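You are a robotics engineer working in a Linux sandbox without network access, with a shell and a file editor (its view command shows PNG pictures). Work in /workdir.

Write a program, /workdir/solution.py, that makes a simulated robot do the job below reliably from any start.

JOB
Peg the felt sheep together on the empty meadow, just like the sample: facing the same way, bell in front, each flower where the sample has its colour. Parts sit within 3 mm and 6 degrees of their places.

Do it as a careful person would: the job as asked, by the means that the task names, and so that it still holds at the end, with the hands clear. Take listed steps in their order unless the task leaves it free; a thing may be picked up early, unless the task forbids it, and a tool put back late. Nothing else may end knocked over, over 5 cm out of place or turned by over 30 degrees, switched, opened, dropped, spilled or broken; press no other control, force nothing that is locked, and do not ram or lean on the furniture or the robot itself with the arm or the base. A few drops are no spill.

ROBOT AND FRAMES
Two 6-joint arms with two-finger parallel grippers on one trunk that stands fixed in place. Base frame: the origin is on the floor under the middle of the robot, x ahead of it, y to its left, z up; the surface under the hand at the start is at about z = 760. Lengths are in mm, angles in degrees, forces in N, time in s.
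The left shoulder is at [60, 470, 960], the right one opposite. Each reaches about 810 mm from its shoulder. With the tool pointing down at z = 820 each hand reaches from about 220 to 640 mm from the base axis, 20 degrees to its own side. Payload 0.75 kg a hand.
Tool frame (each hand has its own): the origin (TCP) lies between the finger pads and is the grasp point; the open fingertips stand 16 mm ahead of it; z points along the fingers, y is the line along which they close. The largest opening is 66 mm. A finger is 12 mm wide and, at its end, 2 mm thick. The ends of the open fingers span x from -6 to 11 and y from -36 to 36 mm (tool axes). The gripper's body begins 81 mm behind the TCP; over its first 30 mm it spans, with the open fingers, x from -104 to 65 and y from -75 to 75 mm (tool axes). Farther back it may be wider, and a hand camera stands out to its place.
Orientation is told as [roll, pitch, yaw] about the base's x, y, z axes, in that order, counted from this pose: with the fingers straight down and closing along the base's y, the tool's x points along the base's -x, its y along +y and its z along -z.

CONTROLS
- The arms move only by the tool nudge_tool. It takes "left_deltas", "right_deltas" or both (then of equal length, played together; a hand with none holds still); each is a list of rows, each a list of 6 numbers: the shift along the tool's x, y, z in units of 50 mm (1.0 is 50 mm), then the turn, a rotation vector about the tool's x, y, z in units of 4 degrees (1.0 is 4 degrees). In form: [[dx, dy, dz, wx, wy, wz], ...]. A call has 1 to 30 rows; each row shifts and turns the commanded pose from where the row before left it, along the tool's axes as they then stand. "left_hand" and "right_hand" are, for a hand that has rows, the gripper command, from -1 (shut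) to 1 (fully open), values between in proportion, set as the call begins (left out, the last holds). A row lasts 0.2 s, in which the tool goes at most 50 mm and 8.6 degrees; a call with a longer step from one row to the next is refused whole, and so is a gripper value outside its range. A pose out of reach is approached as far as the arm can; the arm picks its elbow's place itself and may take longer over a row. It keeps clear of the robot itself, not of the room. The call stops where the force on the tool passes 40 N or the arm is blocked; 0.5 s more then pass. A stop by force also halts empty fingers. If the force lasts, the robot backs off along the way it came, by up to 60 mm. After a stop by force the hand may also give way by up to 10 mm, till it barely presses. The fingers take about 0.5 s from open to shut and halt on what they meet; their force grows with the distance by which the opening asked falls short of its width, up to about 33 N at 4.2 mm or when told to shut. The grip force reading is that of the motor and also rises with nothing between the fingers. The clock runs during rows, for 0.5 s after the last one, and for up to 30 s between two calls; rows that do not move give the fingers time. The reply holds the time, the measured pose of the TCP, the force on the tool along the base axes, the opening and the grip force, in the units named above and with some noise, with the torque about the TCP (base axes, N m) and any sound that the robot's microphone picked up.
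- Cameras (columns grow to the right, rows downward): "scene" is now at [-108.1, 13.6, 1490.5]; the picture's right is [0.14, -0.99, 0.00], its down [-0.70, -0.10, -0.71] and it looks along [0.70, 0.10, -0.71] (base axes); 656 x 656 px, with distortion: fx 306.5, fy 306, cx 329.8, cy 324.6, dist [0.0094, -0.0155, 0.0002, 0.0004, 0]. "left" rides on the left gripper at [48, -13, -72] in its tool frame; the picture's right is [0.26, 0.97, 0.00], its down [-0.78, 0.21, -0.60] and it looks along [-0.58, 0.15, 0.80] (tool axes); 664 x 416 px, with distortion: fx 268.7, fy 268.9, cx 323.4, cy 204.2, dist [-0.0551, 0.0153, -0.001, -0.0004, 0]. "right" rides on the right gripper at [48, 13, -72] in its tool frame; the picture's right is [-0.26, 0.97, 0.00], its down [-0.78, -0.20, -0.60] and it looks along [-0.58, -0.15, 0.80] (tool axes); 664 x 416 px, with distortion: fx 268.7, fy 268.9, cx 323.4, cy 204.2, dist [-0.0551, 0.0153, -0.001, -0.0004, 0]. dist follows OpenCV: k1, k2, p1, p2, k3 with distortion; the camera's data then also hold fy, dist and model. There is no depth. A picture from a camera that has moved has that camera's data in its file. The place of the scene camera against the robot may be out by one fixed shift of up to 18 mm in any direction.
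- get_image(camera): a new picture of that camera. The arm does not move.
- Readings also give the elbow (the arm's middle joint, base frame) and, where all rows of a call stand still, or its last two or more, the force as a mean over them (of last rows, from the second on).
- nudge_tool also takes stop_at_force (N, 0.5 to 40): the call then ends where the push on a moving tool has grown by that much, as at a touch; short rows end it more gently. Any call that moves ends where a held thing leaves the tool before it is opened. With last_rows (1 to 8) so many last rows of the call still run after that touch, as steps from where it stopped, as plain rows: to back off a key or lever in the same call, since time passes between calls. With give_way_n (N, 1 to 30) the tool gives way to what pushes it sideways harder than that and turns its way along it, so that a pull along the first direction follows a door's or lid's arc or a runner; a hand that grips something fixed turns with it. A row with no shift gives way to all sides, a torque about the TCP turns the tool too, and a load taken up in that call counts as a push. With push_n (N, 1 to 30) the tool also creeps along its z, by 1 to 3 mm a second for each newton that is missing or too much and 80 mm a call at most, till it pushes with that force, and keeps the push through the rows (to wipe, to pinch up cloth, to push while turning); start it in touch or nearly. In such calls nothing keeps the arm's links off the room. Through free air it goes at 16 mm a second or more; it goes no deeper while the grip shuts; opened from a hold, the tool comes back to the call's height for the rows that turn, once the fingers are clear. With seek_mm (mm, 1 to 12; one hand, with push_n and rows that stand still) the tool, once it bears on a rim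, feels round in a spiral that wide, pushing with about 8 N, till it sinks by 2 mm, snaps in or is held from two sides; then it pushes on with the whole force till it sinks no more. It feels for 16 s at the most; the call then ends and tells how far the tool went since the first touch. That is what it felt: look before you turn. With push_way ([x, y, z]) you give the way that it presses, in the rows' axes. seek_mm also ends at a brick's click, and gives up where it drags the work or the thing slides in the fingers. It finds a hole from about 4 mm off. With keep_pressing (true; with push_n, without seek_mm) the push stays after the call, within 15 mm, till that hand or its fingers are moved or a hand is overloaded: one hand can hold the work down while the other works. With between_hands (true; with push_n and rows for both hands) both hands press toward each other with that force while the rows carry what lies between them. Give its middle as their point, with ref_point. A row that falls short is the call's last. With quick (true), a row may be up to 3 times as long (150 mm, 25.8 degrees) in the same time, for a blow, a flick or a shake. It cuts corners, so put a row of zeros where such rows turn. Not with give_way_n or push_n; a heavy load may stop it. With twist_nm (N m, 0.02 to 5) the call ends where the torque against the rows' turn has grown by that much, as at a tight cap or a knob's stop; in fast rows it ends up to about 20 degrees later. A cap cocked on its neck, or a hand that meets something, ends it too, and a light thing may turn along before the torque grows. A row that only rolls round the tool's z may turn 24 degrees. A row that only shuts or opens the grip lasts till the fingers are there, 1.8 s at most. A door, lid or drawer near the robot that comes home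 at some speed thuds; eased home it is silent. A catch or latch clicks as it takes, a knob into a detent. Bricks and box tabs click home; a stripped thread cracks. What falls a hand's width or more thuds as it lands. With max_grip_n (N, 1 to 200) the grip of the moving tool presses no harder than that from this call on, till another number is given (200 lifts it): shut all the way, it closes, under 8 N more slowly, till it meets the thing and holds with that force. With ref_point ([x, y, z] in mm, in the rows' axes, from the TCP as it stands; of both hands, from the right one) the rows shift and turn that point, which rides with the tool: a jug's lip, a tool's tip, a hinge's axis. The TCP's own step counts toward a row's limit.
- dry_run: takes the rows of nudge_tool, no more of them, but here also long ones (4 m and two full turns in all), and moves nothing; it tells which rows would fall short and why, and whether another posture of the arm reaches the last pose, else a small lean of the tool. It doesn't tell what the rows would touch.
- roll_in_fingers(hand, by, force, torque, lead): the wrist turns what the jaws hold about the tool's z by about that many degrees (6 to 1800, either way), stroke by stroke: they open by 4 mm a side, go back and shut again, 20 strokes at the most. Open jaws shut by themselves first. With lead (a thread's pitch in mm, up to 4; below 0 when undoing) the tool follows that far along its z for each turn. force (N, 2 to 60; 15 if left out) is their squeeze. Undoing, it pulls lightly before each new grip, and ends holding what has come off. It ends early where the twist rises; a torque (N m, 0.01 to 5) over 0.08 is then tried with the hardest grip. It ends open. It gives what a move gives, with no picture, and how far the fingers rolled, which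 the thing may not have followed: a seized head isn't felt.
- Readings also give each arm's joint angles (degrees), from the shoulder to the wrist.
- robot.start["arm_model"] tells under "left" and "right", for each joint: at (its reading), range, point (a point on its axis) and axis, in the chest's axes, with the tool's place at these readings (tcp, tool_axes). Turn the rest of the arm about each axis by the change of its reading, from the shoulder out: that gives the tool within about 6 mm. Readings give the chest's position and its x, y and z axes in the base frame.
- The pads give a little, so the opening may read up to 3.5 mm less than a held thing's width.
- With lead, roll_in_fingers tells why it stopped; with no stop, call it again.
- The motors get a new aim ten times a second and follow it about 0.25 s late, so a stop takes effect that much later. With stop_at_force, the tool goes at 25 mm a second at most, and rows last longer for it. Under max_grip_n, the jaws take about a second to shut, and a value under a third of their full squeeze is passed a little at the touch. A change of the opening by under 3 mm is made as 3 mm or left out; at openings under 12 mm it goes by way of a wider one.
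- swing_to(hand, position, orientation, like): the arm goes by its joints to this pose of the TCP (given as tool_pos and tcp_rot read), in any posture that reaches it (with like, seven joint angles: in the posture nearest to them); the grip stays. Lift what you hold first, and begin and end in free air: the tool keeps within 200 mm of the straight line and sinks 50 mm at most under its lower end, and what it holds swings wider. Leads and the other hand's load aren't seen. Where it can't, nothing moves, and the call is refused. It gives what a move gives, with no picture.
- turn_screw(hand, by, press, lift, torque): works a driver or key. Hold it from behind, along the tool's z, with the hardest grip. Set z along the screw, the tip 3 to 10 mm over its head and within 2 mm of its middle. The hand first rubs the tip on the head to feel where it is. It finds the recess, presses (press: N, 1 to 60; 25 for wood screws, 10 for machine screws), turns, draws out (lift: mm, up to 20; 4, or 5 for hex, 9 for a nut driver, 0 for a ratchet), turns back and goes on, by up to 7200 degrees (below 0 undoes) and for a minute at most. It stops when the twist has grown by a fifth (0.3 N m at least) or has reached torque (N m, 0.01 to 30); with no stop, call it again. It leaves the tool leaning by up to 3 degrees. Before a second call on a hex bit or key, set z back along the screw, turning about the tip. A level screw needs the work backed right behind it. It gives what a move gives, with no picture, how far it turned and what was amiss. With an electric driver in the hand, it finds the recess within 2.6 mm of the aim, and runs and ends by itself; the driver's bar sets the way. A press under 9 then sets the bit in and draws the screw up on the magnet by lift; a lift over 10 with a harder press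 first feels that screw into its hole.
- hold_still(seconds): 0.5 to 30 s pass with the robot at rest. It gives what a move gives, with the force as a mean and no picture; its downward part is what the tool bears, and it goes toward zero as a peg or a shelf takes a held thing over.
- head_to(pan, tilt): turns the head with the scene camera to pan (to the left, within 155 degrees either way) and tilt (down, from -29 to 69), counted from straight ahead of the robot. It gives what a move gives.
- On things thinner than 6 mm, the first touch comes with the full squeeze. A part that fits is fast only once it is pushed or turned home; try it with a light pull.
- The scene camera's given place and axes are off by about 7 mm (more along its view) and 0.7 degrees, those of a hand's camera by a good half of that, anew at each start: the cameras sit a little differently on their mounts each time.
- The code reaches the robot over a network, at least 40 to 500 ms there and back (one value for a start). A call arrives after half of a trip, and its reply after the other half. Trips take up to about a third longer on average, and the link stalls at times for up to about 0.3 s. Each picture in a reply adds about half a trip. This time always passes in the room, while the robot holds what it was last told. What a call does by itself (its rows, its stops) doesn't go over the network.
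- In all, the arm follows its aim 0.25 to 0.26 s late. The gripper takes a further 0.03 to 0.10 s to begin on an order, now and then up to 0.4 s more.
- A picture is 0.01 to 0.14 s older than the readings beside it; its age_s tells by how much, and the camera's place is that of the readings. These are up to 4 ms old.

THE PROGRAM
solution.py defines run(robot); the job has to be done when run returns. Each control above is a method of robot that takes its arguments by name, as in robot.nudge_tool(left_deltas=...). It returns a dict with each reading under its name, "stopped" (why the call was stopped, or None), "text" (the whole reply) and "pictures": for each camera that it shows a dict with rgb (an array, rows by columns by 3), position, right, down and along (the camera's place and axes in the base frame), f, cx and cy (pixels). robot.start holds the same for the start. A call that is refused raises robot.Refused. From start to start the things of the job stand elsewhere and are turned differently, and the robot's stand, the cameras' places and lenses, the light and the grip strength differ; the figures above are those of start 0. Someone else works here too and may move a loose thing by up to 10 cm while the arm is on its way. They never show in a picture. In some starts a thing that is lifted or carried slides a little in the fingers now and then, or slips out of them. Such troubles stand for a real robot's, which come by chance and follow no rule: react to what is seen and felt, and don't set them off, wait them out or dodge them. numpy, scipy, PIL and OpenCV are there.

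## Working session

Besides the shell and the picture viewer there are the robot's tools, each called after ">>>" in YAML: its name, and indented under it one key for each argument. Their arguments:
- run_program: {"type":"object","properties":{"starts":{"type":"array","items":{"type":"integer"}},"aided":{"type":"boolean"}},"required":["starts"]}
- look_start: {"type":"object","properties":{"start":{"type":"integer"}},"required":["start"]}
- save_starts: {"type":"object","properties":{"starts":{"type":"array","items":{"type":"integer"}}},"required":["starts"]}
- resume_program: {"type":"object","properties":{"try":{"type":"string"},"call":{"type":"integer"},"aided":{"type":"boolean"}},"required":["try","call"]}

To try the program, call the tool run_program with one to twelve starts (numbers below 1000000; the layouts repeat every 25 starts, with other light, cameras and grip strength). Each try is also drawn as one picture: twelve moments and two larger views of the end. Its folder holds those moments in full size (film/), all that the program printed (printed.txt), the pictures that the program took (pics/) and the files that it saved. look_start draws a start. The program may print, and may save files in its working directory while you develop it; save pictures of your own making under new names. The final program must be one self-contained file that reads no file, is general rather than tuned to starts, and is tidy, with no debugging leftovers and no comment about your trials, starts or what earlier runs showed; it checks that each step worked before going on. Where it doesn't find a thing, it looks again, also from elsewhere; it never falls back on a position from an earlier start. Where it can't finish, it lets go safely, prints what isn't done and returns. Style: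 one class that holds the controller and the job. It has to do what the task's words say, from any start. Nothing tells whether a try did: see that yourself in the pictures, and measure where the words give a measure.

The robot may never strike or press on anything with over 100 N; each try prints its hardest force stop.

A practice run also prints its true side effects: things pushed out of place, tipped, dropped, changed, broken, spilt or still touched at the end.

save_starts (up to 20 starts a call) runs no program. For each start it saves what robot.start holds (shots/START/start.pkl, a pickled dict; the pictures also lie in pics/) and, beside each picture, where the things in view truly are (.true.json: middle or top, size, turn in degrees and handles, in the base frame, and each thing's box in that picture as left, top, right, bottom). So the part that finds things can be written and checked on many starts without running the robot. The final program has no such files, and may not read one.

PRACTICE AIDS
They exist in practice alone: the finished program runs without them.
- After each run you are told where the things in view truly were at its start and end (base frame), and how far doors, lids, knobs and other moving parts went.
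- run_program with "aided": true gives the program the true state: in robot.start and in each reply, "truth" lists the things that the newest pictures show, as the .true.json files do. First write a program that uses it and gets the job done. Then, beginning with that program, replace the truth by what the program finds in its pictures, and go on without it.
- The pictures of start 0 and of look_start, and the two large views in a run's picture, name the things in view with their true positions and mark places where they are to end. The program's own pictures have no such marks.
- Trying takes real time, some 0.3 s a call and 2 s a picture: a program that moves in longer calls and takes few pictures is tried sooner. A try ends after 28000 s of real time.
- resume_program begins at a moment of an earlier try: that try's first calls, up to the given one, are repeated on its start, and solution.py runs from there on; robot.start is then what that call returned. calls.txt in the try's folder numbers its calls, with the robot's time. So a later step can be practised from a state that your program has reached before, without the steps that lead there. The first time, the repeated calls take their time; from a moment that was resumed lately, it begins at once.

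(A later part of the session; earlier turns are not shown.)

```bash
cd /workdir; cut -c1-150 runs/015_start0/notes.txt
```

```text
[t95 c33] STOCK ............... [] missing []
[t95 c33] SEAT pink 0 try 1
[t95 c33]  pick pink right lean 25/24 w 22.0 cost 0.7  [376.  22. 765.]
  spot r 0.73 m 0.98 n 59 [-0.5 -1.   2.4  0.4 -0.2  0.4]
  spot r 0.86 m 1.00 n 80 [ 0.  -0.2  1.6  0.1  0.1  0.1]
   edge [0.8 0.9 1.8] dz -2.0 F [1.7, 1.8, -0.7]
[t132 c41]   grip 17.0 3.4 F [-0.6, -1.0, 0.0] q [ 66.  53.  56. -27.  67. -86.]
  hold [-0.6  1.   0.9 -1.  -0.5 -0.2] 16.0
  onward 0.3 None
  view 1.3
[t155 c50]   meas m 0.95 n 86 seat [ 0.1 -0.5  1.2 -0.3  0.3 -0.5] hand [-1.3 -0.4  3.  -0.6  0.6 -0.6] rel [  2.3  -2.5   8.1  -1.    0.4 -59.2]
[t158 c53]   meas m 0.89 n 83 seat [-0.4  0.1 -0.7 -0.   0.   0.1] hand [-0.6 -0.3  0.8 -1.1  0.  -0.5] rel [ -0.8   0.    3.5   0.1   1.3 -60. ]
   edge [-1.1 -1.4 -2.4] dz 0.0 F [-0.3, 0.1, -0.2]
   edge [-1.6 -1.9 -1.4] dz -4.5 F [0.3, -0.2, -0.3]
[t162 c57]   meas m 0.92 n 74 seat [-0.6 -0.9 -0.1 -0.   0.  -0.3] hand [-0.2 -0.2  0.4 -0.1  0.2  0.1] rel [  0.1   1.2  -5.2   0.5   1.7 -59.7]
   edge [1.1 0.  0.7] dz -7.9 F [0.9, 0.3, 1.7]
[t173 c64]   meas m 0.98 n 105 seat [ 0.1  0.8  0.3 -0.  -0.4  0.6] rel [  0.7   1.3   0.2   1.5   0.1 -60.3]
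[t173 c64] SEAT blue 1 try 1
[t173 c64]  pick blue right lean 25/25 w 22.0 cost 0.6  [376. -37. 764.]
  spot r 0.82 m 0.98 n 59 [-1.6 -1.   2.5  0.   0.5 -0.4]
  spot r 0.89 m 1.00 n 79 [ 1.2  1.1  2.8 -0.1  0.1 -0.1]
   edge [-1.4 -0.5  1.3] dz -2.0 F [0.0, 0.1, 0.0]
[t202 c74]   grip 17.0 5.2 F [0.8, 1.4, -0.2] q [ 46.  38.  85.  29.  46. 106.]
  hold [-0.3  1.   1.1 -0.6  0.2 -1.5] 16.3
  onward 0.3 None
  view 1.2
[t230 c84]   meas m 0.91 n 87 seat [-0.1 -0.3  1.3 -0.8  0.2 -0.2] hand [-1.2 -0.4  2.5  1.2  0.  -1.1] rel [ -0.5   0.7   1.   -1.2   0.  121.8]
[t233 c87]   meas m 0.87 n 90 seat [-0.2  0.   0.  -0.1  0.1  0. ] hand [-0.3 -0.1  1.2  1.4 -0.5  0. ] rel [  0.9  -1.1   0.9  -1.7  -0.5 120.7]
   edge [-0.5 -0.  -2.4] dz 0.0 F [3.5, 4.0, -0.5]
   edge [1.  0.9 2.3] dz -4.5 F [3.0, 3.1, 0.2]
   edge [-0.8 -0.   1.8] dz 0.0 F [-2.0, -3.1, 0.3]
   edge [1.3 0.8 3.2] dz -4.5 F [-2.4, -2.2, 0.1]
   edge [-0.3  1.7 -1.4] dz 0.0 F [1.6, 2.0, -0.3]
   edge [0.9 2.  3.9] dz -4.5 F [1.9, 1.5, 0.4]
   edge [-0.3 -0.2 -0.8] dz 0.0 F [0.5, 1.1, 0.2]
   edge [1.4 0.5 3.1] dz -4.5 F [4.1, 3.6, 2.8]
[t250 c98]   meas m 0.80 n 86 seat [-0.4  0.3 -0.2 -0.  -0.   0.3] hand [-0.1 -0.1  0.3  0.2  0.4  0.2] rel [ -1.3   0.8  -0.3   0.    0.3 120. ]
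   edge [2.1 1.9 5.7] dz 0.0 F [-1.2, -1.9, -0.2]
   edge [1.1 0.2 4.4] dz -4.5 F [-2.5, -2.9, -0.1]
   edge [-0.1  0.7  3.2] dz 0.0 F [-1.5, -1.4, -0.3]
   edge [-0.4 -0.6 -4.4] dz -4.5 F [2.6, 3.6, -0.2]
[t258 c104]   meas m 0.83 n 76 seat [-0.3 -0.3 -0.1 -0.   0.   0.1] hand [ 0.   0.1 -0.2  0.7  0.  -1. ] rel [  0.7   0.3  -7.6  -0.3  -0.9 120.5]
   edge [1.3 0.7 0.5] dz -5.9 F [3.4, 3.8, 3.8]
[t270 c111]   meas m 0.97 n 106 seat [ 0.7  0.7  0.1  0.5 -0.5  0.1] rel [ -0.5   0.1   0.8   0.3  -0.3 118.2]
[t270 c111] SEAT yellow 2 try 1
[t270 c111]  pick yellow right lean 25/25 w 22.0 cost 0.5  [347.  -8. 764.]
  spot r 0.79 m 1.00 n 55 [-0.8 -1.2  2.  -0.3  0.2  1.6]
  spot r 0.81 m 1.00 n 80 [ 0.6  0.8  3.1 -0.2 -0.   0. ]
   edge [-0.2 -0.6 -0.2] dz -2.0 F [-2.8, -2.7, 0.5]
[t292 c120]   grip 17.0 5.8 F [0.1, -0.4, 1.8] q [50. 58. 46. 22. 87. 66.]
  hold [-0.8  1.2  1.8 -1.4  2.2 -2.1] 16.3
  onward 0.4 None
  view 1.2
[t313 c128]   meas m 0.86 n 105 seat [-0.2 -0.6  0.9 -0.3  0.4 -0.1] hand [-2.4 -1.   3.4  0.3 -3.4  1.7] rel [  1.7   1.1   4.2   1.2  -4.2 178.7]
[t317 c131]   meas m 0.88 n 101 seat [-0.5  0.2 -0.6  0.1  0.1  0.2] hand [ 0.1 -0.7  0.6  0.6  0.  -0.9] rel [  -0.3    0.6    2.3    0.1    0.  -179
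   edge [0.7 1.1 1.5] dz 0.0 F [0.7, 1.0, -0.1]
   edge [0.8 0.5 2.5] dz -4.5 F [-4.0, -2.4, -0.2]
   edge [ 0.5 -0.5  0.2] dz 0.0 F [-1.8, -1.7, -0.9]
   edge [2.5 1.2 3. ] dz -4.5 F [2.2, 2.2, 1.5]
   edge [-0.5 -1.  -2.2] dz 0.0 F [-0.7, 0.5, -0.8]
   edge [1.7 2.3 3.8] dz -4.5 F [5.1, 3.1, 2.7]
   edge [ 0.2 -0.2  3.8] dz 0.0 F [-2.9, -2.5, 0.8]
   edge [1.  2.2 3.5] dz -4.5 F [-4.0, -2.1, 0.4]
[t334 c142]   meas m 0.88 n 97 seat [ 0.1  0.1 -0.2  0.  -0.1 -0.3] hand [-0.  -0.1  0.  -0.  -3.  -0.6] rel [   0.8    0.7    3.7   -2.7    3.5 -178.
   edge [1.4 0.7 3.2] dz 0.0 F [-3.3, -2.9, -0.1]
   edge [0.5 0.6 4.5] dz -4.5 F [-5.3, -3.1, 0.4]
   edge [ 0.6 -0.3 -1.7] dz 0.0 F [1.9, 1.3, -0.2]
   edge [1.  1.  2.9] dz -4.5 F [2.7, 1.2, 1.4]
   edge [-1.2 -0.6 -0.9] dz 0.0 F [0.0, -0.2, -1.5]
   edge [0.1 1.2 2.2] dz -4.5 F [-3.0, -2.3, -0.2]
   edge [ 1.8  0.9 -0.2] dz 0.0 F [1.6, 2.4, -0.6]
   edge [0.7 0.1 1.2] dz -4.5 F [2.5, 1.2, -1.5]
[t349 c152]   meas m 0.87 n 87 seat [-0.9  0.8 -0.  -0.1  0.1  0.2] hand [-0.  -0.2  0.2  0.  -0.9 -0.1] rel [  -2.5    0.3   -2.4   -4.3    4.3 -179.
   edge [0.4 0.4 3.1] dz -10.1 F [-2.0, -1.7, -0.3]
[t360 c159]   meas m 0.80 n 112 seat [ 0.7  1.7  0.2  0.1 -0.1  0.6] rel [ -0.6   0.6   0.   -1.6  -2.9 178. ]
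[t360 c159] SEAT orange 3 try 1
[t360 c159]  pick orange right lean 20/20 w 22.0 cost 0.5  [405.  -7. 764.]
  spot r 0.81 m 1.00 n 61 [-0.2 -0.4  2.  -0.2  0.2  2.3]
  spot r 0.82 m 1.00 n 77 [ 0.4 -0.1  2.4 -0.1  0.1  0.5]
   edge [-0.3 -1.2 -1.4] dz -2.0 F [-0.1, 0.2, -0.3]
[t386 c169]   grip 16.6 4.2 F [1.3, 0.8, 0.2] q [ 47.  47.  67.  19.  56. 117.]
  hold [-0.8  1.   1.  -0.7 -0.8 -1.4] 16.3
  onward 0.2 None
  view 1.4
[t416 c179]   meas m 0.96 n 88 seat [-0.8 -0.4  2.7  0.2  0.5  0.5] hand [-0.5 -0.2  0.9 -0.5 -0.2 -0.3] rel [  0.3   0.3   5.4   1.3  -0.7 179.8]
[t419 c182]   meas m 0.96 n 88 seat [ 0.   0.1  0.2  0.1  0.  -0.1] hand [-0.1 -0.1  0.1  0.1  0.1  0.4] rel [  2.1   0.7   2.4  -0.4   0.1 179.7]
   edge [0.9 1.3 1.7] dz 0.0 F [-0.4, 0.2, -0.1]
   edge [0.8 0.7 6.3] dz -4.5 F [-1.5, -1.6, -0.7]
   edge [-0.9 -0.4 -1.9] dz 0.0 F [0.8, 0.5, 0.8]
   edge [2.1 1.9 3.6] dz -4.5 F [4.1, 3.3, 1.0]
   edge [1.3 1.5 5.3] dz 0.0 F [0.2, 0.0, -0.3]
   edge [2.  1.9 3.9] dz -4.5 F [1.3, 2.2, 0.7]
   edge [1.3 1.2 1.9] dz 0.0 F [2.7, 3.1, -0.3]
   edge [1.4 2.  3.7] dz -4.5 F [0.5, 0.9, 0.3]
[t436 c193]   meas m 0.98 n 87 seat [ 0.3 -0.1 -0.5 -0.2 -0.  -0. ] hand [-0.1 -0.1  0.2 -0.1  1.8 -0.7] rel [  -2.1   -3.     6.7   -1.7   -2.8 -179.
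   edge [0.4 0.4 5.7] dz 0.0 F [-3.6, -4.2, 0.4]
   edge [-0.7 -1.4 -4.2] dz -4.5 F [0.4, -0.2, -0.5]
[t440 c197]   meas m 0.97 n 74 seat [-0.8  0.7  0.5  0.1  0.2 -0.2] hand [ 0.2  0.1 -0.4  0.4 -2.1  0. ] rel [  -0.5    1.9   -7.8    1.     1.8 -179.
   edge [ 1.5 -0.1  1. ] dz -5.8 F [0.4, -0.5, 2.0]
[t451 c204]   meas m 0.96 n 115 seat [ 1.6  0.2 -1.9 -0.3 -1.2 -0. ] rel [  0.1  -0.3   1.5  -3.3   2.7 179.9]
[t451 c204] SEAT leg 4 try 1
[t451 c204]  pick leg right lean 20/21 w 11.0 cost 0.4  [462.  50. 765.]
  spot r 0.54 m 0.91 n 44 [-0.6 -1.1  0.8 -0.8  0.3 -0.8]
  spot r 0.60 m 1.00 n 63 [-1.3 -0.8  1.  -0.1  0.2  0.4]
   edge [ 0.3 -0.  -5.4] dz -2.0 F [2.2, 3.5, 0.0]
[t474 c213]   grip 9.9 18.6 F [0.7, 1.5, 0.1] q [53. 62. 36. -2. 62.  9.]
  hold [-0.1  0.1  0.2  0.2 -1.1  0.4] 9.9
  onward 0.1 None
  view 1.3
[t489 c221]   meas m 1.00 n 70 seat [-0.  -0.   0.8 -0.9  0.1 -0.1] hand [-1.7  0.   1.9  0.4  1.9  0.3] rel [   3.3    2.7    6.3    2.1    2.1 -165.
[t492 c224]   meas m 0.90 n 69 seat [ 0.7  0.  -0.2 -0.2 -0.5  0.4] hand [ 0.1  0.1  0.3 -0.1  0.1 -0.4] rel [   1.2   -0.9    3.8    0.7   -0.3 -164.
   edge [0.3 0.6 2. ] dz 0.0 F [0.5, 1.6, -0.5]
   edge [-0.1 -0.4  3.1] dz -4.5 F [-1.1, -1.4, 1.0]
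   edge [-1.2  1.   0.4] dz 0.0 F [-0.1, 0.2, -0.7]
   edge [1.1 0.6 2.6] dz -4.5 F [-4.0, -2.5, -0.1]
   edge [-0.3  0.7 -0. ] dz 0.0 F [-1.4, -1.9, 0.3]
   edge [ 0.1  0.1 -0.3] dz -4.5 F [0.5, 1.2, 0.7]
[t504 c232]   meas m 1.00 n 44 seat [-0.1  0.3  0.8  0.3  0.   0.4] hand [ 0.1  0.1 -0.1 -0.1  0.2 -0.2] rel [  -0.     0.2   -4.6    0.4    1.4 -164.
   edge [0.9 0.2 1.4] dz -8.3 F [1.4, 2.7, 2.8]
[t515 c239]   meas m 1.00 n 95 seat [ 0.5  0.4 -0.1 -0.1  0.4  0. ] rel [   0.    -0.2    0.1    1.4   -1.2 -164. ]
[t515 c239] SEAT leg 5 try 1
[t515 c239]  pick leg right lean 25/26 w 11.0 cost 0.5  [433.  78. 764.]
TROUBLE the leg part is not where it should be
  spot r 0.29 m 0.53 n 22 [-1.2 -2.2  0.  -0.5  0.1  0.1]
the leg part is not where it should be; looking again
[t535 c244] LETGO {'left': (65.9, False), 'right': (65.9, False)}
[t602 c267] STOCK #####.......... [('ear', 0.48)] missing []
[t602 c267] SEAT leg 5 try 2
[t602 c267]  pick leg right lean 25/26 w 11.0 cost 0.5  [431.  77. 764.]
  spot r 0.63 m 0.93 n 56 [ 1.5 -0.4  0.4 -0.8  0.2 -0.5]
  spot r 0.62 m 0.91 n 76 [-0.8 -0.4  1.  -0.4 -0.   0.1]
   edge [-0.2 -1.2  0.8] dz -2.0 F [0.3, 0.4, -0.6]
[t624 c275]   grip 9.9 19.2 F [-2.6, -1.5, 0.1] q [ 59.  60.  41. -12.  57.  31.]
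  hold [-0.1 -0.  -0.1  0.3 -1.8  0.3] 9.6
  onward 0.2 None
  view 1.2
[t647 c284]   meas m 1.00 n 86 seat [ 0.4  0.   1.   0.1 -0.4  0.3] hand [-0.9  0.  -0.8  0.2  1.7 -0.2] rel [  2.2   0.7   8.    0.8   2.2 -90. ]
[t650 c287]   meas m 0.94 n 84 seat [ 0.4  0.1  0.4  0.1  0.2 -0.1] hand [ 0.2  0.  -0.5  0.  -0.3 -0.1] rel [ -1.2  -1.7   4.   -0.5  -0.4 -90.2]
   edge [-1.  -1.   1.5] dz 0.0 F [-1.1, -0.2, -0.5]
   edge [0.5 1.1 2.6] dz -4.5 F [0.9, 0.8, 0.3]
   edge [-1.2 -0.3 -0.1] dz 0.0 F [-1.8, -1.8, -0.7]
   edge [-0.9 -0.2 -1.2] dz -4.5 F [-0.8, 0.0, 0.0]
[t658 c293]   meas m 1.00 n 55 seat [-0.3  0.5 -0.2 -0.2  0.1 -0.1] hand [-0.1  0.2  0.   0.6 -1.  -0.4] rel [  0.1  -0.   -4.5  -0.5  -0.9 -89.6]
   edge [0.3 0.4 2.6] dz -8.4 F [-0.7, -0.8, 0.7]
[t669 c300]   meas m 0.98 n 93 seat [-0.1 -0.7 -0.5 -0.3  0.1  0. ] rel [  0.1  -0.4   0.6  -0.2  -0.4 -90.5]
[t669 c300] SEAT leg 6 try 1
[t669 c300]  pick leg right lean 30/31 w 11.0 cost 0.9  [486.  75. 764.]
  spot r 0.69 m 1.00 n 64 [ 0.7 -1.2  0.9 -1.4 -0.1  0.9]
  spot r 0.71 m 1.00 n 81 [-1.1 -1.   0.9 -0.1  0.2 -0.4]
   edge [-1.1 -0.4 -1.5] dz -2.0 F [-3.0, -3.8, -0.7]
[t695 c310]   grip 9.6 18.4 F [-2.8, -1.5, 0.5] q [51. 66. 31.  3. 55. -3.]
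  hold [-0.1  0.1 -0.1  0.3 -1.3 -0.6] 9.6
  onward 0.3 None
  view 1.0
[t720 c320]   meas m 0.95 n 105 seat [-0.1  0.2  1.2 -0.7  0.3 -0.6] hand [-0.3 -0.  -0.4 -0.1  0.5  0.9] rel [   0.2    3.2    7.3    1.7   -0.5 -179
[t723 c323]   meas m 0.92 n 107 seat [-0.2 -0.3  0.  -0.   0.2  0.1] hand [-0.3 -0.1  0.2 -0.4  0.2 -0.6] rel [  -0.7    0.     5.4   -0.1   -0.  -179
   edge [-0.5  0.6 -0.1] dz 0.0 F [-0.5, 0.0, -0.4]
   edge [ 0.9  0.6 -0.7] dz -4.5 F [1.3, 1.0, -1.1]
[t728 c327]   meas m 0.91 n 88 seat [ 0.3  0.7 -0.1  0.1 -0.1 -0.2] hand [-0.4  0.2 -1.3  0.3  0.   0.3] rel [  -0.2   -0.1   -2.7   -0.3    0.4 -179.
   edge [2.  1.4 3.4] dz -9.8 F [-1.0, -1.4, 2.0]
[t738 c334]   meas m 1.00 n 117 seat [ 1.6  1.  -0.2  0.2 -0.  -0.2] rel [  -0.1   -0.6    0.1    0.6   -0.5 -178.8]
[t738 c334] SEAT leg 7 try 1
[t738 c334]  pick leg right lean 35/36 w 11.0 cost 1.0  [458. 104. 762.]
  spot r 0.66 m 1.00 n 69 [ 0.5 -1.9  1.7 -1.4 -0.   1.6]
  spot r 0.72 m 1.00 n 79 [-0.8 -1.2  1.3 -0.2 -0.  -0.7]
   edge [1.  1.3 1.8] dz -2.0 F [1.4, 3.4, 0.0]
[t765 c344]   grip 9.6 18.4 F [1.2, 2.4, -0.6] q [55. 62. 41.  4. 42. -4.]
  hold [-0.4  0.4  0.   1.  -4.  -0.6] 9.6
  onward 0.4 None
  view 1.4
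[t789 c353]   meas m 0.96 n 87 seat [ 0.1  0.6  0.7  0.1 -0.1  0.2] hand [-1.2  0.2  0.2 -0.   1.7 -0.9] rel [  -3.2    1.1    9.9    0.2    2.6 -149.
[t792 c356]   meas m 0.95 n 89 seat [ 0.1 -0.3 -0.1 -0.3 -0.   0.3] hand [ 0.2  0.1 -0.3 -0.4  0.  -0.4] rel [   0.8   -2.     5.3    0.1   -0.8 -149.
   edge [-0.4 -0.8  1.8] dz 0.0 F [-0.3, 1.0, -0.3]
   edge [-1.1 -0.4 -1. ] dz -4.5 F [-0.4, 0.7, 0.7]
[t796 c360]   meas m 0.99 n 70 seat [-0.1 -0.2  0.   0.2 -0.   0. ] hand [-0.2  0.2  0.1  0.  -0.6 -1.4] rel [   0.2    0.1   -4.5   -0.8    0.2 -148.
   edge [-0.1  1.1  3. ] dz -8.4 F [-1.3, -0.9, -0.3]
[t807 c367]   meas m 0.99 n 84 seat [-0.5  0.1 -0.2 -0.1  0.2 -0.7] rel [   0.2   -0.3    0.8   -0.7   -0.3 -149.5]
[t807 c367] SEAT body 8 try 1
[t807 c367]  pick body left lean 35/34 w 55.0 cost 1.2  [605.  47. 761.]
  spot r 0.66 m 0.88 n 154 [-0.6 -1.2  0.8 -0.2  0.3 -0.6]
  spot r 0.54 m 0.70 n 181 [-0.1  0.2 -1.   0.5  0.5  0.3]
   edge [-1.2  1.9 -2.9] dz -2.0 F [-3.4, 2.5, 0.1]
[t829 c376]   grip 54.7 17.4 F [2.6, -1.4, -0.7] q [ 40.  65.  40. -13.  44.  28.]
  hold [ 0.6  0.4  0.3 -0.3  0.4 -0.3] 54.7
  onward 0.6 None
  view 1.1
[t858 c387]   meas m 0.65 n 323 seat [-1.   0.4 -0.1  0.3  0.1 -0.7] hand [ 1.4 -0.4 -1.3  0.3  1.  -0.1] rel [ 1.2 -3.  12.5  0.5 -0.7  0.9]
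[t861 c390]   meas m 0.68 n 322 seat [-0.3  0.9 -0.4 -0.6 -0.4 -0.4] hand [ 0.3 -0.2 -0.2  0.1  0.1 -0.1] rel [-0.6 -0.4  2.9 -0.3 -0.7  0.5]
   edge [ 1.  -0.4 -0. ] dz 0.0 F [3.5, -2.9, -0.1]
   edge [-0.1  0.3  2.7] dz -6.0 F [-1.7, 1.0, 0.0]
   edge [-0.9  1.1 -1.4] dz 0.0 F [-0.3, 1.2, -1.6]
   edge [0.2 0.5 1. ] dz -6.0 F [-1.5, 1.6, 0.0]
[t869 c396]   meas m 0.70 n 324 seat [ 0.6 -0.2  1.1 -0.2  0.4  0.5] hand [-0.  -0.   0.   0.1  0.  -0. ] rel [ 0.8 -0.1 -5.2 -0.6 -1.2  0.1]
   edge [-0.1 -0.3  3.3] dz -5.9 F [-0.8, 1.4, 0.0]
[t879 c403]   meas m 0.70 n 268 seat [ 0.3 -0.8 -1.3  0.2 -0.5 -0.1] rel [ 2.7 -1.   1.4 -0.1 -3.6  0.2]
[t879 c403] SEAT tuft 9 try 1
[t879 c403]  pick tuft right lean 15/14 w 19.4 cost 0.6  [ 496. -168.  760.]
  spot r 0.55 m 1.00 n 46 [0.9 0.2 0.4 0.  0.  0.9]
  spot r 0.50 m 0.90 n 59 [ 0.4  0.1 -0.1  0.  -0.  -0.2]
   edge [ 0.3  0.  -0.2] dz -2.0 F [-1.7, -1.1, 0.5]
[t909 c413]   grip 18.9 5.6 F [-1.8, -1.0, 0.5] q [  38.   40.   84.  -12.   45. -133.]
  hold [-0.4 -0.3 -0.6  0.2  0.   0.2] 18.9
  onward 0.3 None
  view 1.1
[t934 c422]   meas m 0.76 n 71 seat [ 1.   0.3  2.3 -1.8 -1.8 -0.8] hand [ 1.1  0.6 -2.  -1.2  0.3 -0.6] rel [  -1.6    1.     7.5    1.4   -0.1 -118.
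[t936 c425]   meas m 0.71 n 71 seat [ 0.1 -0.1 -1.  -0.3 -0.2 -0.1] hand [ 0.1  0.2  0.2 -0.2 -0.8 -0.4] rel [   0.3    1.     2.6    1.1    0.7 -119.
   edge [ 0.1 -0.   1.3] dz 0.0 F [-1.3, -1.3, -1.4]
   edge [0.7 0.2 3. ] dz -4.5 F [-1.0, -1.5, -0.5]
   edge [0.4 0.8 0. ] dz 0.0 F [-1.5, -0.9, -1.4]
   edge [1.6 1.4 3.3] dz -4.5 F [2.2, 1.7, 1.2]
   edge [ 0.4  1.6 -0.5] dz 0.0 F [2.3, 3.0, -0.3]
   edge [1.7 1.1 3. ] dz -4.5 F [2.0, 2.1, 1.3]
   edge [ 1.3 -0.1 -0.1] dz 0.0 F [3.6, 4.5, 0.4]
   edge [0.5 0.7 3.7] dz -4.5 F [-1.8, -1.3, 0.0]
[t954 c436]   meas m 0.68 n 71 seat [-0.6 -1.6  0.4  0.2 -0.2  0.5] hand [ 0.2  0.1 -0.  -0.7  0.1 -0.4] rel [   0.2   -1.3    5.5   -0.4    1.  -120.
   edge [0.5 1.1 2.5] dz 0.0 F [2.0, 2.2, 0.0]
   edge [0.9 0.4 1.9] dz -4.5 F [0.9, 2.0, 0.0]
   edge [-0.2 -0.9 -1. ] dz 0.0 F [0.5, -0.3, 0.2]
   edge [ 0.  -0.9  1.2] dz -4.5 F [-1.6, -1.5, -0.4]
[t962 c442]   meas m 0.74 n 57 seat [ 0.7  0.4  0.5 -0.1  0.8 -0.7] hand [ 0.2  0.3 -0.1 -0.1 -2.5  0.1] rel [   0.4    2.3   -2.6    1.9    3.5 -119.
   edge [ 0.5 -0.4  1. ] dz -6.7 F [3.7, 2.5, 0.2]
[t973 c449]   meas m 0.91 n 35 seat [ 0.3  1.  -0.  -0.3 -0.8 -1.1] rel [   0.1   -0.2   -0.4    0.3   -0.7 -118.8]
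TROUBLE the tuft part does not sit well
the tuft part does not sit well; looking again
[t973 c449] LETGO {'left': (65.6, False), 'right': (65.9, False)}
[t1279 c542] STOCK #########...... [('ear', 0.47)] missing ['tuft']
[t1279 c542] SEAT tuft 9 try 2
[t1279 c542]  pick tuft left lean 25/25 w 19.4 cost 1.0  [562. 127. 761.]
  spot r 0.52 m 0.79 n 62 [ 1.1 -1.2 -0.1  0.7 -0.4  0.1]
  spot r 0.40 m 0.60 n 84 [ 0.9  0.7  0.3  0.1  0.2 -0.1]
   edge [-0.9  0.8 -2. ] dz -2.0 F [-2.4, 1.6, 0.0]
[t1309 c551]   grip 18.9 6.2 F [1.8, -2.5, 0.8] q [ 41.  61.  44. -24.  70.  83.]
  hold [ 1.8  0.2  1.1 -0.2 -1.2  0.1] 18.9
  onward 0.6 None
  view 1.0
[t1327 c559]   meas m 0.90 n 103 seat [-1.  -1.7  1.3 -0.1 -0.6  1.3] hand [ 0.5 -0.3 -0.5 -0.5 -0.1  0. ] rel [ -2.7  -3.8  17.7   0.6   0.4 149.4]
[t1330 c562]   meas m 0.83 n 107 seat [ 0.7 -0.9 -1.8  0.5  0.1  0.3] hand [ 0.   0.  -0.1 -0.1  0.7 -0.2] rel [ -4.3  -3.6  19.2   1.9   0.4 150.1]
   edge [ 2.8  0.  13.6] dz 0.0 F [-0.6, 1.0, 5.0]
   edge [-1.5  3.  -4.2] dz -4.5 F [-3.8, 3.7, 2.7]
[t1335 c566]   meas m 0.50 n 37 seat [-2.6  4.1  1.4 -4.1 -0.4 -1.9] hand [ 0.2 -0.4 -1.1  0.   0.1 -0.1] rel [ -0.9   0.5  -8.3  -7.5   0.3 152.4]
   edge [-0.1 -0.3  1.9] dz -2.5 F [1.8, -2.3, 9.4]
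[t1346 c573]   meas m 0.13 n 27 seat [-5.6  3.1 -6.2 -4.7 -8.1  0.4] rel [ -5.3  -1.7   2.2  -8.1  -4.3 148.7]
TROUBLE the tuft part does not sit well
the tuft part does not sit well; looking again
[t1346 c573] LETGO {'left': (65.6, False), 'right': (65.9, False)}
[t1651 c666] STOCK ####........... [('leg', 0.48), ('leg', 0.4), ('leg', 0.49)] missing ['tuft']
[t1651 c666] SEAT leg 4 try 2
TROUBLE no leg part is in reach
no leg part is in reach; looking again
[t1651 c666] LETGO {'left': (65.6, False), 'right': (65.9, False)}
[t1971 c758] STOCK ####........... [('ear', 0.46), ('leg', 0.46), ('leg', 0.48), ('leg', 0.48), ('leg', 0.38)] missing ['tuft']
[t1971 c758] SEAT leg 4 try 3
TROUBLE no leg part is in reach
no leg part is in reach; looking again
[t1971 c758] LETGO {'left': (65.6, False), 'right': (65.9, False)}
[t2288 c850] STOCK ####........... [('leg', 0.44), ('leg', 0.49), ('leg', 0.33)] missing ['tuft']
QUIT
END 2288.0 3507.807940006256
```

```bash
cd /workdir; cut -c1-140 runs/015_start6/notes.txt | grep -v "edge" | head -220
```

```text
[t98 c31] STOCK ............... [('leg', 0.47), ('leg', 0.44), ('leg', 0.45), ('ear', 0.45)] missing []
[t98 c31] SEAT yellow 0 try 1
[t98 c31]  pick yellow left lean 45/45 w 22.0 cost 1.8  [347. -11. 765.]
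  spot r 0.66 m 0.89 n 101 [-3.1  0.3  2.3 -0.3 -2.1  0.7]
  spot r 0.64 m 0.80 n 123 [ 0.3  0.3 -1.4  0.2  0.4  0.1]
[t138 c40]   grip 16.4 3.9 F [-0.3, 0.9, 0.2] q [ 74.  42.  90. -72.  45. 109.]
  hold [ 0.  -0.1  0.2 -0.7 -2.5 -0.7] 16.4
  onward 1.2 None
  view 1.2
[t173 c51]   meas m 0.89 n 81 seat [-0.2  1.4  1.4 -0.1 -0.2 -0. ] hand [-1.5 -0.3  3.  -0.7  4.7  0.1] rel [  6.3   2.9   3.   -5.3   3.8 1
[t176 c54]   meas m 0.85 n 70 seat [-0.7  0.3 -0.6 -0.   0.1  0.5] hand [ 0.   0.1  1.2  1.4 -1.8 -0.8] rel [  0.6   0.4  -1.8  -0.   -2.4 1
[t195 c65]   meas m 0.89 n 79 seat [-1.9  2.2 -0.3  0.   0.2  1.2] hand [-0.5 -0.1 -0.3 -1.4 -0.3  1.3] rel [ -0.2   4.3   6.9   1.9   1.7 1
[t213 c76]   meas m 0.74 n 78 seat [-1.4  1.2  0.4 -0.  -0.2  0.8] hand [ 0.1 -0.2 -0.5  0.8 -0.5 -0.3] rel [  0.9   2.9   2.9  -0.2  -1.2 1
[t221 c82]   meas m 0.93 n 56 seat [ 0.7 -0.6 -0.2 -0.2 -0.4  0.3] hand [ 0.5 -0.   0.7  0.8  0.  -0.4] rel [ -0.3   0.1  -4.1  -1.3  -0.5 1
[t232 c89]   meas m 0.91 n 146 seat [ 1.1 -0.2 -0.5  0.1  0.3 -0.8] rel [ -0.5   0.8  -0.    1.7   0.8 118. ]
[t232 c89] SEAT leg 1 try 1
[t232 c89]  pick leg right lean 35/35 w 11.0 cost 1.1  [462.  45. 764.]
  spot r 0.65 m 1.00 n 65 [ 3.4  2.5 -0.1  0.2  0.4 -0.3]
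  spot r 0.74 m 1.00 n 85 [-0.5 -0.4  1.  -0.4 -0.2  0.1]
[t264 c100]   grip 9.9 19.1 F [-0.6, -1.6, 0.4] q [ 58.  53.  60. -27.  36.  37.]
  hold [ 0.  -0.4 -0.6 -0.1  1.1  0.9] 9.9
  onward 0.6 None
  view 1.0
[t287 c109]   meas m 0.87 n 138 seat [-0.1 -1.2  1.9 -0.2  0.1 -0. ] hand [ 0.6  0.2 -1.1  0.9 -0.8  0.5] rel [  0.8   3.    3.5   1.1  -0.1
[t289 c112]   meas m 0.86 n 142 seat [-0.4  0.4  1.8 -0.   0.   0. ] hand [ 0.8  0.1 -0.1  0.8 -0.8  0.9] rel [ -0.5  -0.4   3.6   1.2   0.6
[t294 c116]   meas m 0.85 n 132 seat [ 0.1 -0.7 -1.5 -0.1 -0.2 -0.4] hand [-0.2 -0.1  0.2 -0.5  1.  -0.3] rel [  1.   -0.8  -1.   -0.9   0.9
[t298 c120]   meas m 0.84 n 129 seat [-0.   0.3 -0.3 -0.   0.2  0.2] hand [ 1.2  0.2  1.2  1.  -0.4  0.7] rel [ -1.   -0.1  -3.4   1.2   0.7
[t309 c127]   meas m 0.98 n 123 seat [ 0.8  0.4 -0.   0.1  0.2  0.5] rel [ -0.3  -0.3   0.5   1.2  -0.  147.9]
[t309 c127] SEAT leg 2 try 1
[t309 c127]  pick leg left lean 45/44 w 11.0 cost 1.8  [490.  73. 765.]
  spot r 0.49 m 0.81 n 74 [-0.4  2.9  2.2  0.6  0.6  0.8]
  spot r 0.55 m 0.90 n 92 [ 0.4  0.7 -0.5  0.  -0.3 -0.1]
[t329 c135]   grip 9.9 19.3 F [-1.3, 1.5, 0.0] q [  30.   59.   50.   42.   78. -103.]
  hold [-0.1 -0.1  0.   0.5 -3.1 -0.2] 9.9
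  onward 1.2 None
  view 1.3
[t360 c146]   meas m 0.99 n 74 seat [ 0.7  1.8  0.9 -0.5 -0.7  0. ] hand [-0.  -0.   1.4  0.6  0.1  0.2] rel [   0.9    2.7    8.9    0.2   
[t364 c149]   meas m 0.96 n 73 seat [-0.2  0.   0.3 -0.2 -0.   0. ] hand [ 1.1 -0.1  0.9  0.3 -0.2  0.5] rel [   0.6   -0.1   -0.7   -0.3   
[t382 c160]   meas m 1.00 n 72 seat [ 0.   0.3  0.3  0.1  0.1 -0. ] hand [-1.   0.1 -0.8  0.8  0.2  0.2] rel [   0.7    3.1    9.6    0.3   
[t390 c166]   meas m 1.00 n 66 seat [-1.5  0.6 -0.1  0.2  0.4  0.8] hand [-0.3  0.  -0.6  0.3 -0.7  0.6] rel [  -0.2    0.1   -3.    -0.3   
[t401 c173]   meas m 0.97 n 75 seat [ 1.3 -0.3  0.1  0.2 -0.2 -0.6] rel [   0.6   -0.5    0.     0.2   -1.1 -151.5]
[t401 c173] SEAT pink 3 try 1
[t401 c173]  pick pink left lean 35/35 w 22.0 cost 1.0  [377.  18. 766.]
  spot r 0.80 m 0.94 n 96 [-3.6  0.8  2.1 -0.7 -0.6  0.3]
  spot r 0.76 m 0.91 n 117 [-0.3  0.6 -0.4  0.2  0.3 -0.4]
[t423 c182]   grip 17.1 3.7 F [0.1, -0.6, 0.1] q [ 65.  38.  91. -49.  36.  83.]
  hold [-0.2  0.1 -0.  -2.2 -4.7  1.3] 16.1
  onward 0.7 None
  view 1.3
[t457 c193]   meas m 0.89 n 62 seat [ 0.1 -0.9  1.   0.2  0.2 -0.1] hand [-1.3 -0.1  3.6  0.4  2.4 -0.2] rel [  2.6   3.4   6.7  -2.4   2.1 
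[t460 c196]   meas m 0.82 n 64 seat [ 0.1  0.3  0.2 -0.2 -0.  -0.1] hand [ 0.1 -0.   1.  -0.9  1.3  0.5] rel [  1.7   0.6   0.3   0.5   2.7 
[t468 c202]   meas m 0.93 n 54 seat [ 0.2 -0.2 -0.4 -0.1  0.1  0. ] hand [ 0.  -0.2  0.3  1.9 -0.5 -1.4] rel [   0.6    0.9   -2.4    1.3   
[t479 c209]   meas m 0.91 n 124 seat [-0.1 -0.1 -0.5 -0.1 -0.2  0.1] rel [  -0.5    0.1    1.    -1.3    1.8 -179.7]
[t479 c209] SEAT blue 4 try 1
[t479 c209]  pick blue right lean 30/30 w 22.0 cost 0.7  [376. -40. 765.]
  spot r 0.86 m 0.99 n 75 [-0.8  1.4  2.8  1.7  0.2  1.1]
  spot r 0.87 m 0.98 n 96 [ 0.3 -0.6 -0.  -0.2 -0.2  0. ]
[t500 c217]   grip 16.4 5.7 F [0.3, 0.3, -0.4] q [ 46.  38.  89.  38.  42. -87.]
  hold [-0.4  0.4  1.3  0.9 -1.4  1. ] 15.8
  onward 0.3 None
  view 1.1
[t533 c228]   meas m 0.87 n 143 seat [ 0.1 -0.7  1.7 -0.6  0.1 -0.3] hand [-0.9  0.1  1.9  0.3  2.1  0.2] rel [ -1.2  -1.    8.2  -2.   -0.7
[t536 c231]   meas m 0.80 n 139 seat [-0.3  0.4  0.2  0.1  0.1  0.1] hand [ 0.1 -0.2  0.1 -0.4 -0.5 -1.1] rel [  1.    0.   -0.5   0.6  -0.3
[t540 c235]   meas m 0.88 n 125 seat [-0.6 -1.3  0.  -0.1  0.1  0.3] hand [ 0.1 -0.   0.  -0.  -1.2 -0.1] rel [ -0.3  -0.5  -5.    1.8   0.4
[t551 c242]   meas m 0.91 n 125 seat [ 0.2  0.4 -0.7 -0.  -0.3 -0.2] rel [ -1.    0.3   1.    2.3   0.9 120.9]
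[t551 c242] SEAT leg 5 try 1
[t551 c242]  pick leg right lean 25/25 w 11.0 cost 0.5  [435.  74. 765.]
  spot r 0.59 m 0.96 n 47 [-0.7  1.2  1.4 -0.8  0.7 -1.9]
  spot r 0.72 m 0.96 n 71 [-0.4 -1.1  1.3 -0.   0.3  0.6]
[t571 c250]   grip 9.9 19.3 F [-1.6, -3.6, 0.9] q [57. 59. 42. -0. 54. -6.]
  hold [-0.   0.1 -0.2  0.  -2.3 -0.8] 9.9
  onward 0.5 None
  view 0.8
[t588 c258]   meas m 0.82 n 126 seat [-0.3  0.1  2.4 -0.8 -0.4  0.3] hand [-1.3  0.1  2.2  0.2  0.9 -0.7] rel [ -0.6   2.1   4.9  -1.    0.4
[t590 c261]   meas m 0.81 n 136 seat [-0.3  0.  -0.  -0.   0.1 -0.2] hand [-0.4 -0.   0.4 -0.   0.9  0.4] rel [ -0.7  -1.7   5.6  -0.8   0. 
[t602 c269]   meas m 0.83 n 122 seat [ 0.4  0.1  0.3  0.3 -0.2 -0.2] hand [ 0.3  0.1 -0.2  0.4 -0.3  0.4] rel [  0.5  -0.   -3.   -1.1  -1.1
[t614 c276]   meas m 0.95 n 100 seat [ 1.1  0.5 -1.7  0.5  0.   0.6] rel [  0.1  -0.3   0.2  -0.7  -0.4 120.1]
[t614 c276] SEAT leg 6 try 1
[t614 c276]  pick leg right lean 35/35 w 11.0 cost 1.5  [462. 100. 765.]
  spot r 0.34 m 0.72 n 23 [-0.7 -0.3 -0.1 -0.1  0.   0.1]
  spot r 0.38 m 0.68 n 28 [ 0.2 -0.3 -0.1 -0.2  0.2  0. ]
[t644 c286]   grip 9.9 19.6 F [-0.3, 0.2, -0.3] q [ 53.  62.  41.  15.  45. 147.]
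  hold [ 0.6 -0.1  0.1 -0.5 -2.7 -0.6] 9.9
  onward 0.8 None
  view 1.4
[t683 c297]   meas m 0.92 n 81 seat [-0.1 -0.   0.2  0.1 -1.  -0.4] hand [ 2.2 -0.2 -1.2 -1.1  3.4 -1.3] rel [-3.2  1.6 11.5  2.7 -1.  61. ]
[t686 c300]   meas m 0.89 n 79 seat [-0.   0.1  0.5  0.1  0.1  0.1] hand [ 0.1 -0.2 -0.2  0.5  0.4  0.2] rel [-1.6 -0.6  3.   0.1  0.9 60.1]
[t704 c311]   meas m 0.90 n 80 seat [-0.1  0.1 -0.  -0.2  0.1 -0.1] hand [ 0.1 -0.   0.1  0.8  0.1  0.6] rel [ 1.2 -0.5  1.3 -0.4  1.  60.1]
[t716 c319]   meas m 0.89 n 68 seat [ 0.1  0.   0.2 -0.1  0.1  0.2] hand [ 0.1 -0.1 -0.2 -0.3 -0.2 -0.3] rel [ 0.2 -0.6 -4.6 -0.2 -0.4 60.6]
[t727 c326]   meas m 0.99 n 84 seat [ 1.1  0.2 -0.   0.1 -0.1 -0.1] rel [ 0.1  0.2  0.7 -0.6 -0.7 60.2]
[t727 c326] SEAT orange 7 try 1
[t727 c326]  pick orange right lean 20/20 w 22.0 cost 0.3  [405. -11. 765.]
  spot r 0.82 m 0.96 n 66 [-0.1  1.4  0.9  0.6 -0.1 -1.1]
  spot r 0.85 m 0.98 n 85 [-0.1 -0.   0.3 -0.2 -0.2 -0.1]
[t747 c334]   grip 16.7 3.9 F [0.3, 0.4, -0.2] q [ 49.  47.  67.  16.  54. -67.]
  hold [-0.7  0.1  0.9 -1.2 -1.  -0.6] 16.4
  onward 0.2 None
  view 0.9
[t764 c342]   meas m 0.94 n 146 seat [-0.   0.1  1.3 -0.2 -0.1  0.4] hand [ 0.3  0.  -0.4 -0.1  0.7  0.1] rel [ 2.1 -1.8  6.  -0.8 -0.6 59.7
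[t767 c345]   meas m 0.91 n 146 seat [-0.2  0.   0.5 -0.   0.  -0.1] hand [-0.  -0.1 -0.  -0.9  0.   0.1] rel [ 0.8  1.   0.8 -0.9  0.2 60.1
[t780 c353]   meas m 0.91 n 125 seat [ 0.3 -0.1 -0.4 -0.2 -0.3  0.1] hand [-0.1  0.1  0.3  1.  -1.2 -0.7] rel [ 0.4  0.1 -3.7  0.   0.6 60.3
[t791 c360]   meas m 0.93 n 126 seat [ 0.5 -0.4 -0.7  0.4 -0.3  0.3] rel [-0.6 -0.6  1.3  0.2  0.  60.5]
[t791 c360] SEAT body 8 try 1
[t791 c360]  pick body right lean 30/30 w 55.0 cost 1.6  [ 528. -205.  762.]
  spot r 0.63 m 0.87 n 148 [-3.1 -0.3  2.4 -0.7  0.9 -0.7]
  spot r 0.52 m 0.69 n 179 [-0.2 -0.5 -1.6 -0.9  1.6 -0.5]
[t809 c368]   grip 54.6 17.7 F [1.1, 0.5, 0.1] q [ 30.  37.  95.   8.  21. -17.]
  hold [-1.   0.1 -0.4  0.9 -1.5 -0.1] 54.6
  onward 1.0 None
  view 1.0
[t828 c377]   meas m 0.57 n 313 seat [-0.8 -0.9  0.3  0.7 -0.4 -0.4] hand [-0.   0.2  0.1  0.   0.  -0.9] rel [-3.7  0.6  4.9  0.7 -0.7  1.1
[t831 c380]   meas m 0.58 n 309 seat [-0.4  0.1 -0.2  0.1  0.6 -0. ] hand [ 0.2 -0.4 -0.3  0.6  0.3  0.7] rel [-0.4  2.5  4.4  0.6  0.1 -1. 
[t850 c391]   meas m 0.58 n 310 seat [ 0.8  0.7  0.7 -0.8 -0.6  0.6] hand [-0.1  0.2  0.1 -0.5 -0.   0.2] rel [ 0.  -1.   3.7 -1.6  0.2 -0.7
[t868 c402]   meas m 0.64 n 291 seat [ 0.4  0.  -0.3 -0.4  1.2  0.4] hand [-1.2 -0.4  0.7  0.4  2.3 -0.5] rel [ 3.  -1.6 -2.2  1.  -1.8 -0.1
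[t880 c410]   meas m 0.64 n 294 seat [ 0.   0.  -0.1  0.3  0.3  0. ] hand [ 0.8  0.1 -0.5  0.2  0.3  0.1] rel [ 0.4 -1.8 -5.8  1.3 -1.6 -0.4
[t891 c417]   meas m 0.68 n 265 seat [-0.3 -1.   0.3  0.2 -1.4 -0.3] rel [-0.2 -0.7  1.8  0.4  0.1  0.5]
[t891 c417] SEAT tuft 9 try 1
[t891 c417]  pick tuft left lean 45/45 w 19.4 cost 2.6  [635. 180. 759.]
  spot r 0.52 m 0.73 n 80 [ 0.   0.2  0.6 -0.8 -0.  -0.4]
  spot r 0.38 m 0.53 n 101 [-0.8  0.2  0.9 -0.2  0.2 -0.3]
[t914 c426]   grip 18.6 7.2 F [1.6, -1.6, 1.0] q [ 37.  55.  66. -58.  42.  85.]
  hold [-0. -0.  0. -0. -0. -0.] 18.6
  onward 1.8 None
  view 1.0
[t948 c437]   meas m 0.91 n 33 seat [-1.5  1.   0.4 -0.1  0.2  0.5] hand [-1.   0.1 -1.8 -0.2  2.9  0.2] rel [-4.9 -2.   6.7 -2.3  3.5 75. ]
[t951 c440]   meas m 0.75 n 28 seat [ 0.6 -0.4  0.7 -0.6  0.8  0.3] hand [-0.5  0.1 -1.2 -0.4 -1.   0.4] rel [ 0.5 -1.9 -0.2  1.4  0.8 74.6]
[t956 c444]   meas m 0.68 n 19 seat [-0.2 -1.5  0.9 -0.1  0.4  0.4] hand [-0.5  0.  -0.7  0.   1.1 -0. ] rel [-0.6 -1.5 -3.   1.3  1.4 74.2]
[t967 c451]   meas m 0.70 n 38 seat [ 1.2  1.7 -2.1  0.8 -1.6  0.3] rel [ 0.  -0.6 -0.8 -0.8 -0.3 74.6]
TROUBLE the tuft part does not sit well
the tuft part does not sit well; looking again
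[t967 c451] LETGO {'left': (65.7, False), 'right': (65.7, False)}
[t1280 c542] STOCK #########...... [('tuft', 0.48)] missing ['tuft']
[t1280 c542] SEAT tuft 9 try 2
[t1280 c542]  pick tuft left lean 50/51 w 19.4 cost 3.6  [668.  52. 760.]
  spot r 0.58 m 1.00 n 51 [-0.2  0.5  0.6 -0.  -0.1  0.5]
  spot r 0.52 m 0.96 n 68 [ 0.4  1.   0.6 -0.  -0.  -0.1]
[t1311 c551]   grip 18.9 6.7 F [-2.6, 1.3, 0.3] q [ 32.  66.  47.  31.  21. 140.]
  hold [ 0. -0.  0.  0. -0. -0.] 18.9
  onward 2.0 None
  view 0.7
[t1346 c562]   meas m 0.60 n 45 seat [-0.6  0.4 -1.5  2.3 -0.3 -0.1] hand [ 0.1 -0.2 -0.5  0.   0.5  0.1] rel [  2.1   2.   17.9  -1.2  -3.6
[t1350 c565]   meas m 0.62 n 34 seat [-1.5  0.7 -0.1  0.3 -1.3 -0.6] hand [-0.1  0.1  0.2 -0.7  0.7 -0.9] rel [  8.    4.6  14.1  -2.1  -2.1
[t1370 c576]   meas m 0.73 n 26 seat [ 0.8  5.8  1.1 -1.1  0.6 -0.5] hand [-0.5  0.1  0.6 -0.5  1.2 -0.6] rel [  1.8   4.9   3.3   1.5  -1. 
[t1389 c587]   meas m 0.68 n 28 seat [-0.3  5.4  0.1  0.3  0.5 -2.3] hand [ 0.5 -0.  -0.4 -0.2  1.8 -0.3] rel [  3.    4.3   4.3   0.9  -3.3
[t1408 c598]   meas m 0.72 n 29 seat [ 0.9  4.2 -0.4  1.7  0.4 -1.6] hand [ 0.3  0.   0.1 -0.5  3.6 -0.6] rel [  2.4   3.1   4.5   1.4  -6.9
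TROUBLE the tuft part does not go in
the tuft part does not go in; looking again
[t1424 c606] LETGO {'left': (18.6, True), 'right': (65.7, False)}
  hold [-0.1 -0.1  0.1  0.1 -0.3 -0.1] 18.9
  onward 5.9 (array([376., -40., 764.]), True)
  view 1.4
[t1442 c613]   meas m 0.82 n 43 seat [-0.4 -3.2  0.2  0.2 -0.5 -0. ] hand [ 0.2  0.  -0.2 -0.4 -3.7 -0.6] rel [17.7  4.9  1.9  3.2  2.3  1. 
[t1446 c616]   meas m 0.81 n 47 seat [ 0.  -7.5 -0.3 -0.1 -0.3  0.7] hand [-0.   0.1  0.  -1.1 -1.  -1.4] rel [14.7  3.8  1.8 -0.2  1.6 -0.1
[t1464 c627]   meas m 0.83 n 50 seat [-6.6 -6.1 -1.7 -0.1  0.2 -0.9] hand [ 1.  -0.5  0.8  1.1 -5.8  1.5] rel [9.4 1.8 2.7 5.5 2.3 0.6]
[t1484 c638]   meas m 0.79 n 50 seat [-8.9 -6.4  0.8  0.2 -0.1 -1. ] hand [-0.1  0.2 -1.4 -0.2 -5.4 -0.1] rel [8.3 1.6 1.9 3.9 4.1 0.6]
[t1503 c649]   meas m 0.82 n 53 seat [-5.7 -7.   0.6 -0.4 -0.1  0.1] hand [-0.1  0.3 -0.8 -1.3 -3.5 -1.7] rel [ 3.8  2.2  2.   1.4  4.  -0.7
TROUBLE the tuft part does not go in
[t1831 c753] STOCK #.###.##....... [('body', 0.49), ('ear', 0.48), ('head', 0.42), ('tuft', 0.46), ('leg', 0.39), ('leg', 0.37)] missing ['t
[t1831 c753] SEAT leg 1 try 2
TROUBLE no leg part is in reach
no leg part is in reach; looking again
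[t1831 c753] LETGO {'left': (66.0, False), 'right': (65.7, False)}
   STOPPED 756 stopped in row 8 (left hand): the force on the tool passed its limit at 40 N (the readings are from after the stop); the comm
TROUBLE the left arm was stopped: stopped in row 8 (left hand): the force on the tool passed its limit at 40 N (the readings are from after 
the left arm was stopped: stopped in row 8 (left hand): the force on the tool passed its limit at 40 N (the readings are from after the stop
[t1849 c756] LETGO {'left': (66.0, False), 'right': (65.7, False)}
not done: leg, leg, body, tuft, collar, head, ear, ear, tuft
END 1859.3 3057.727287054062
```

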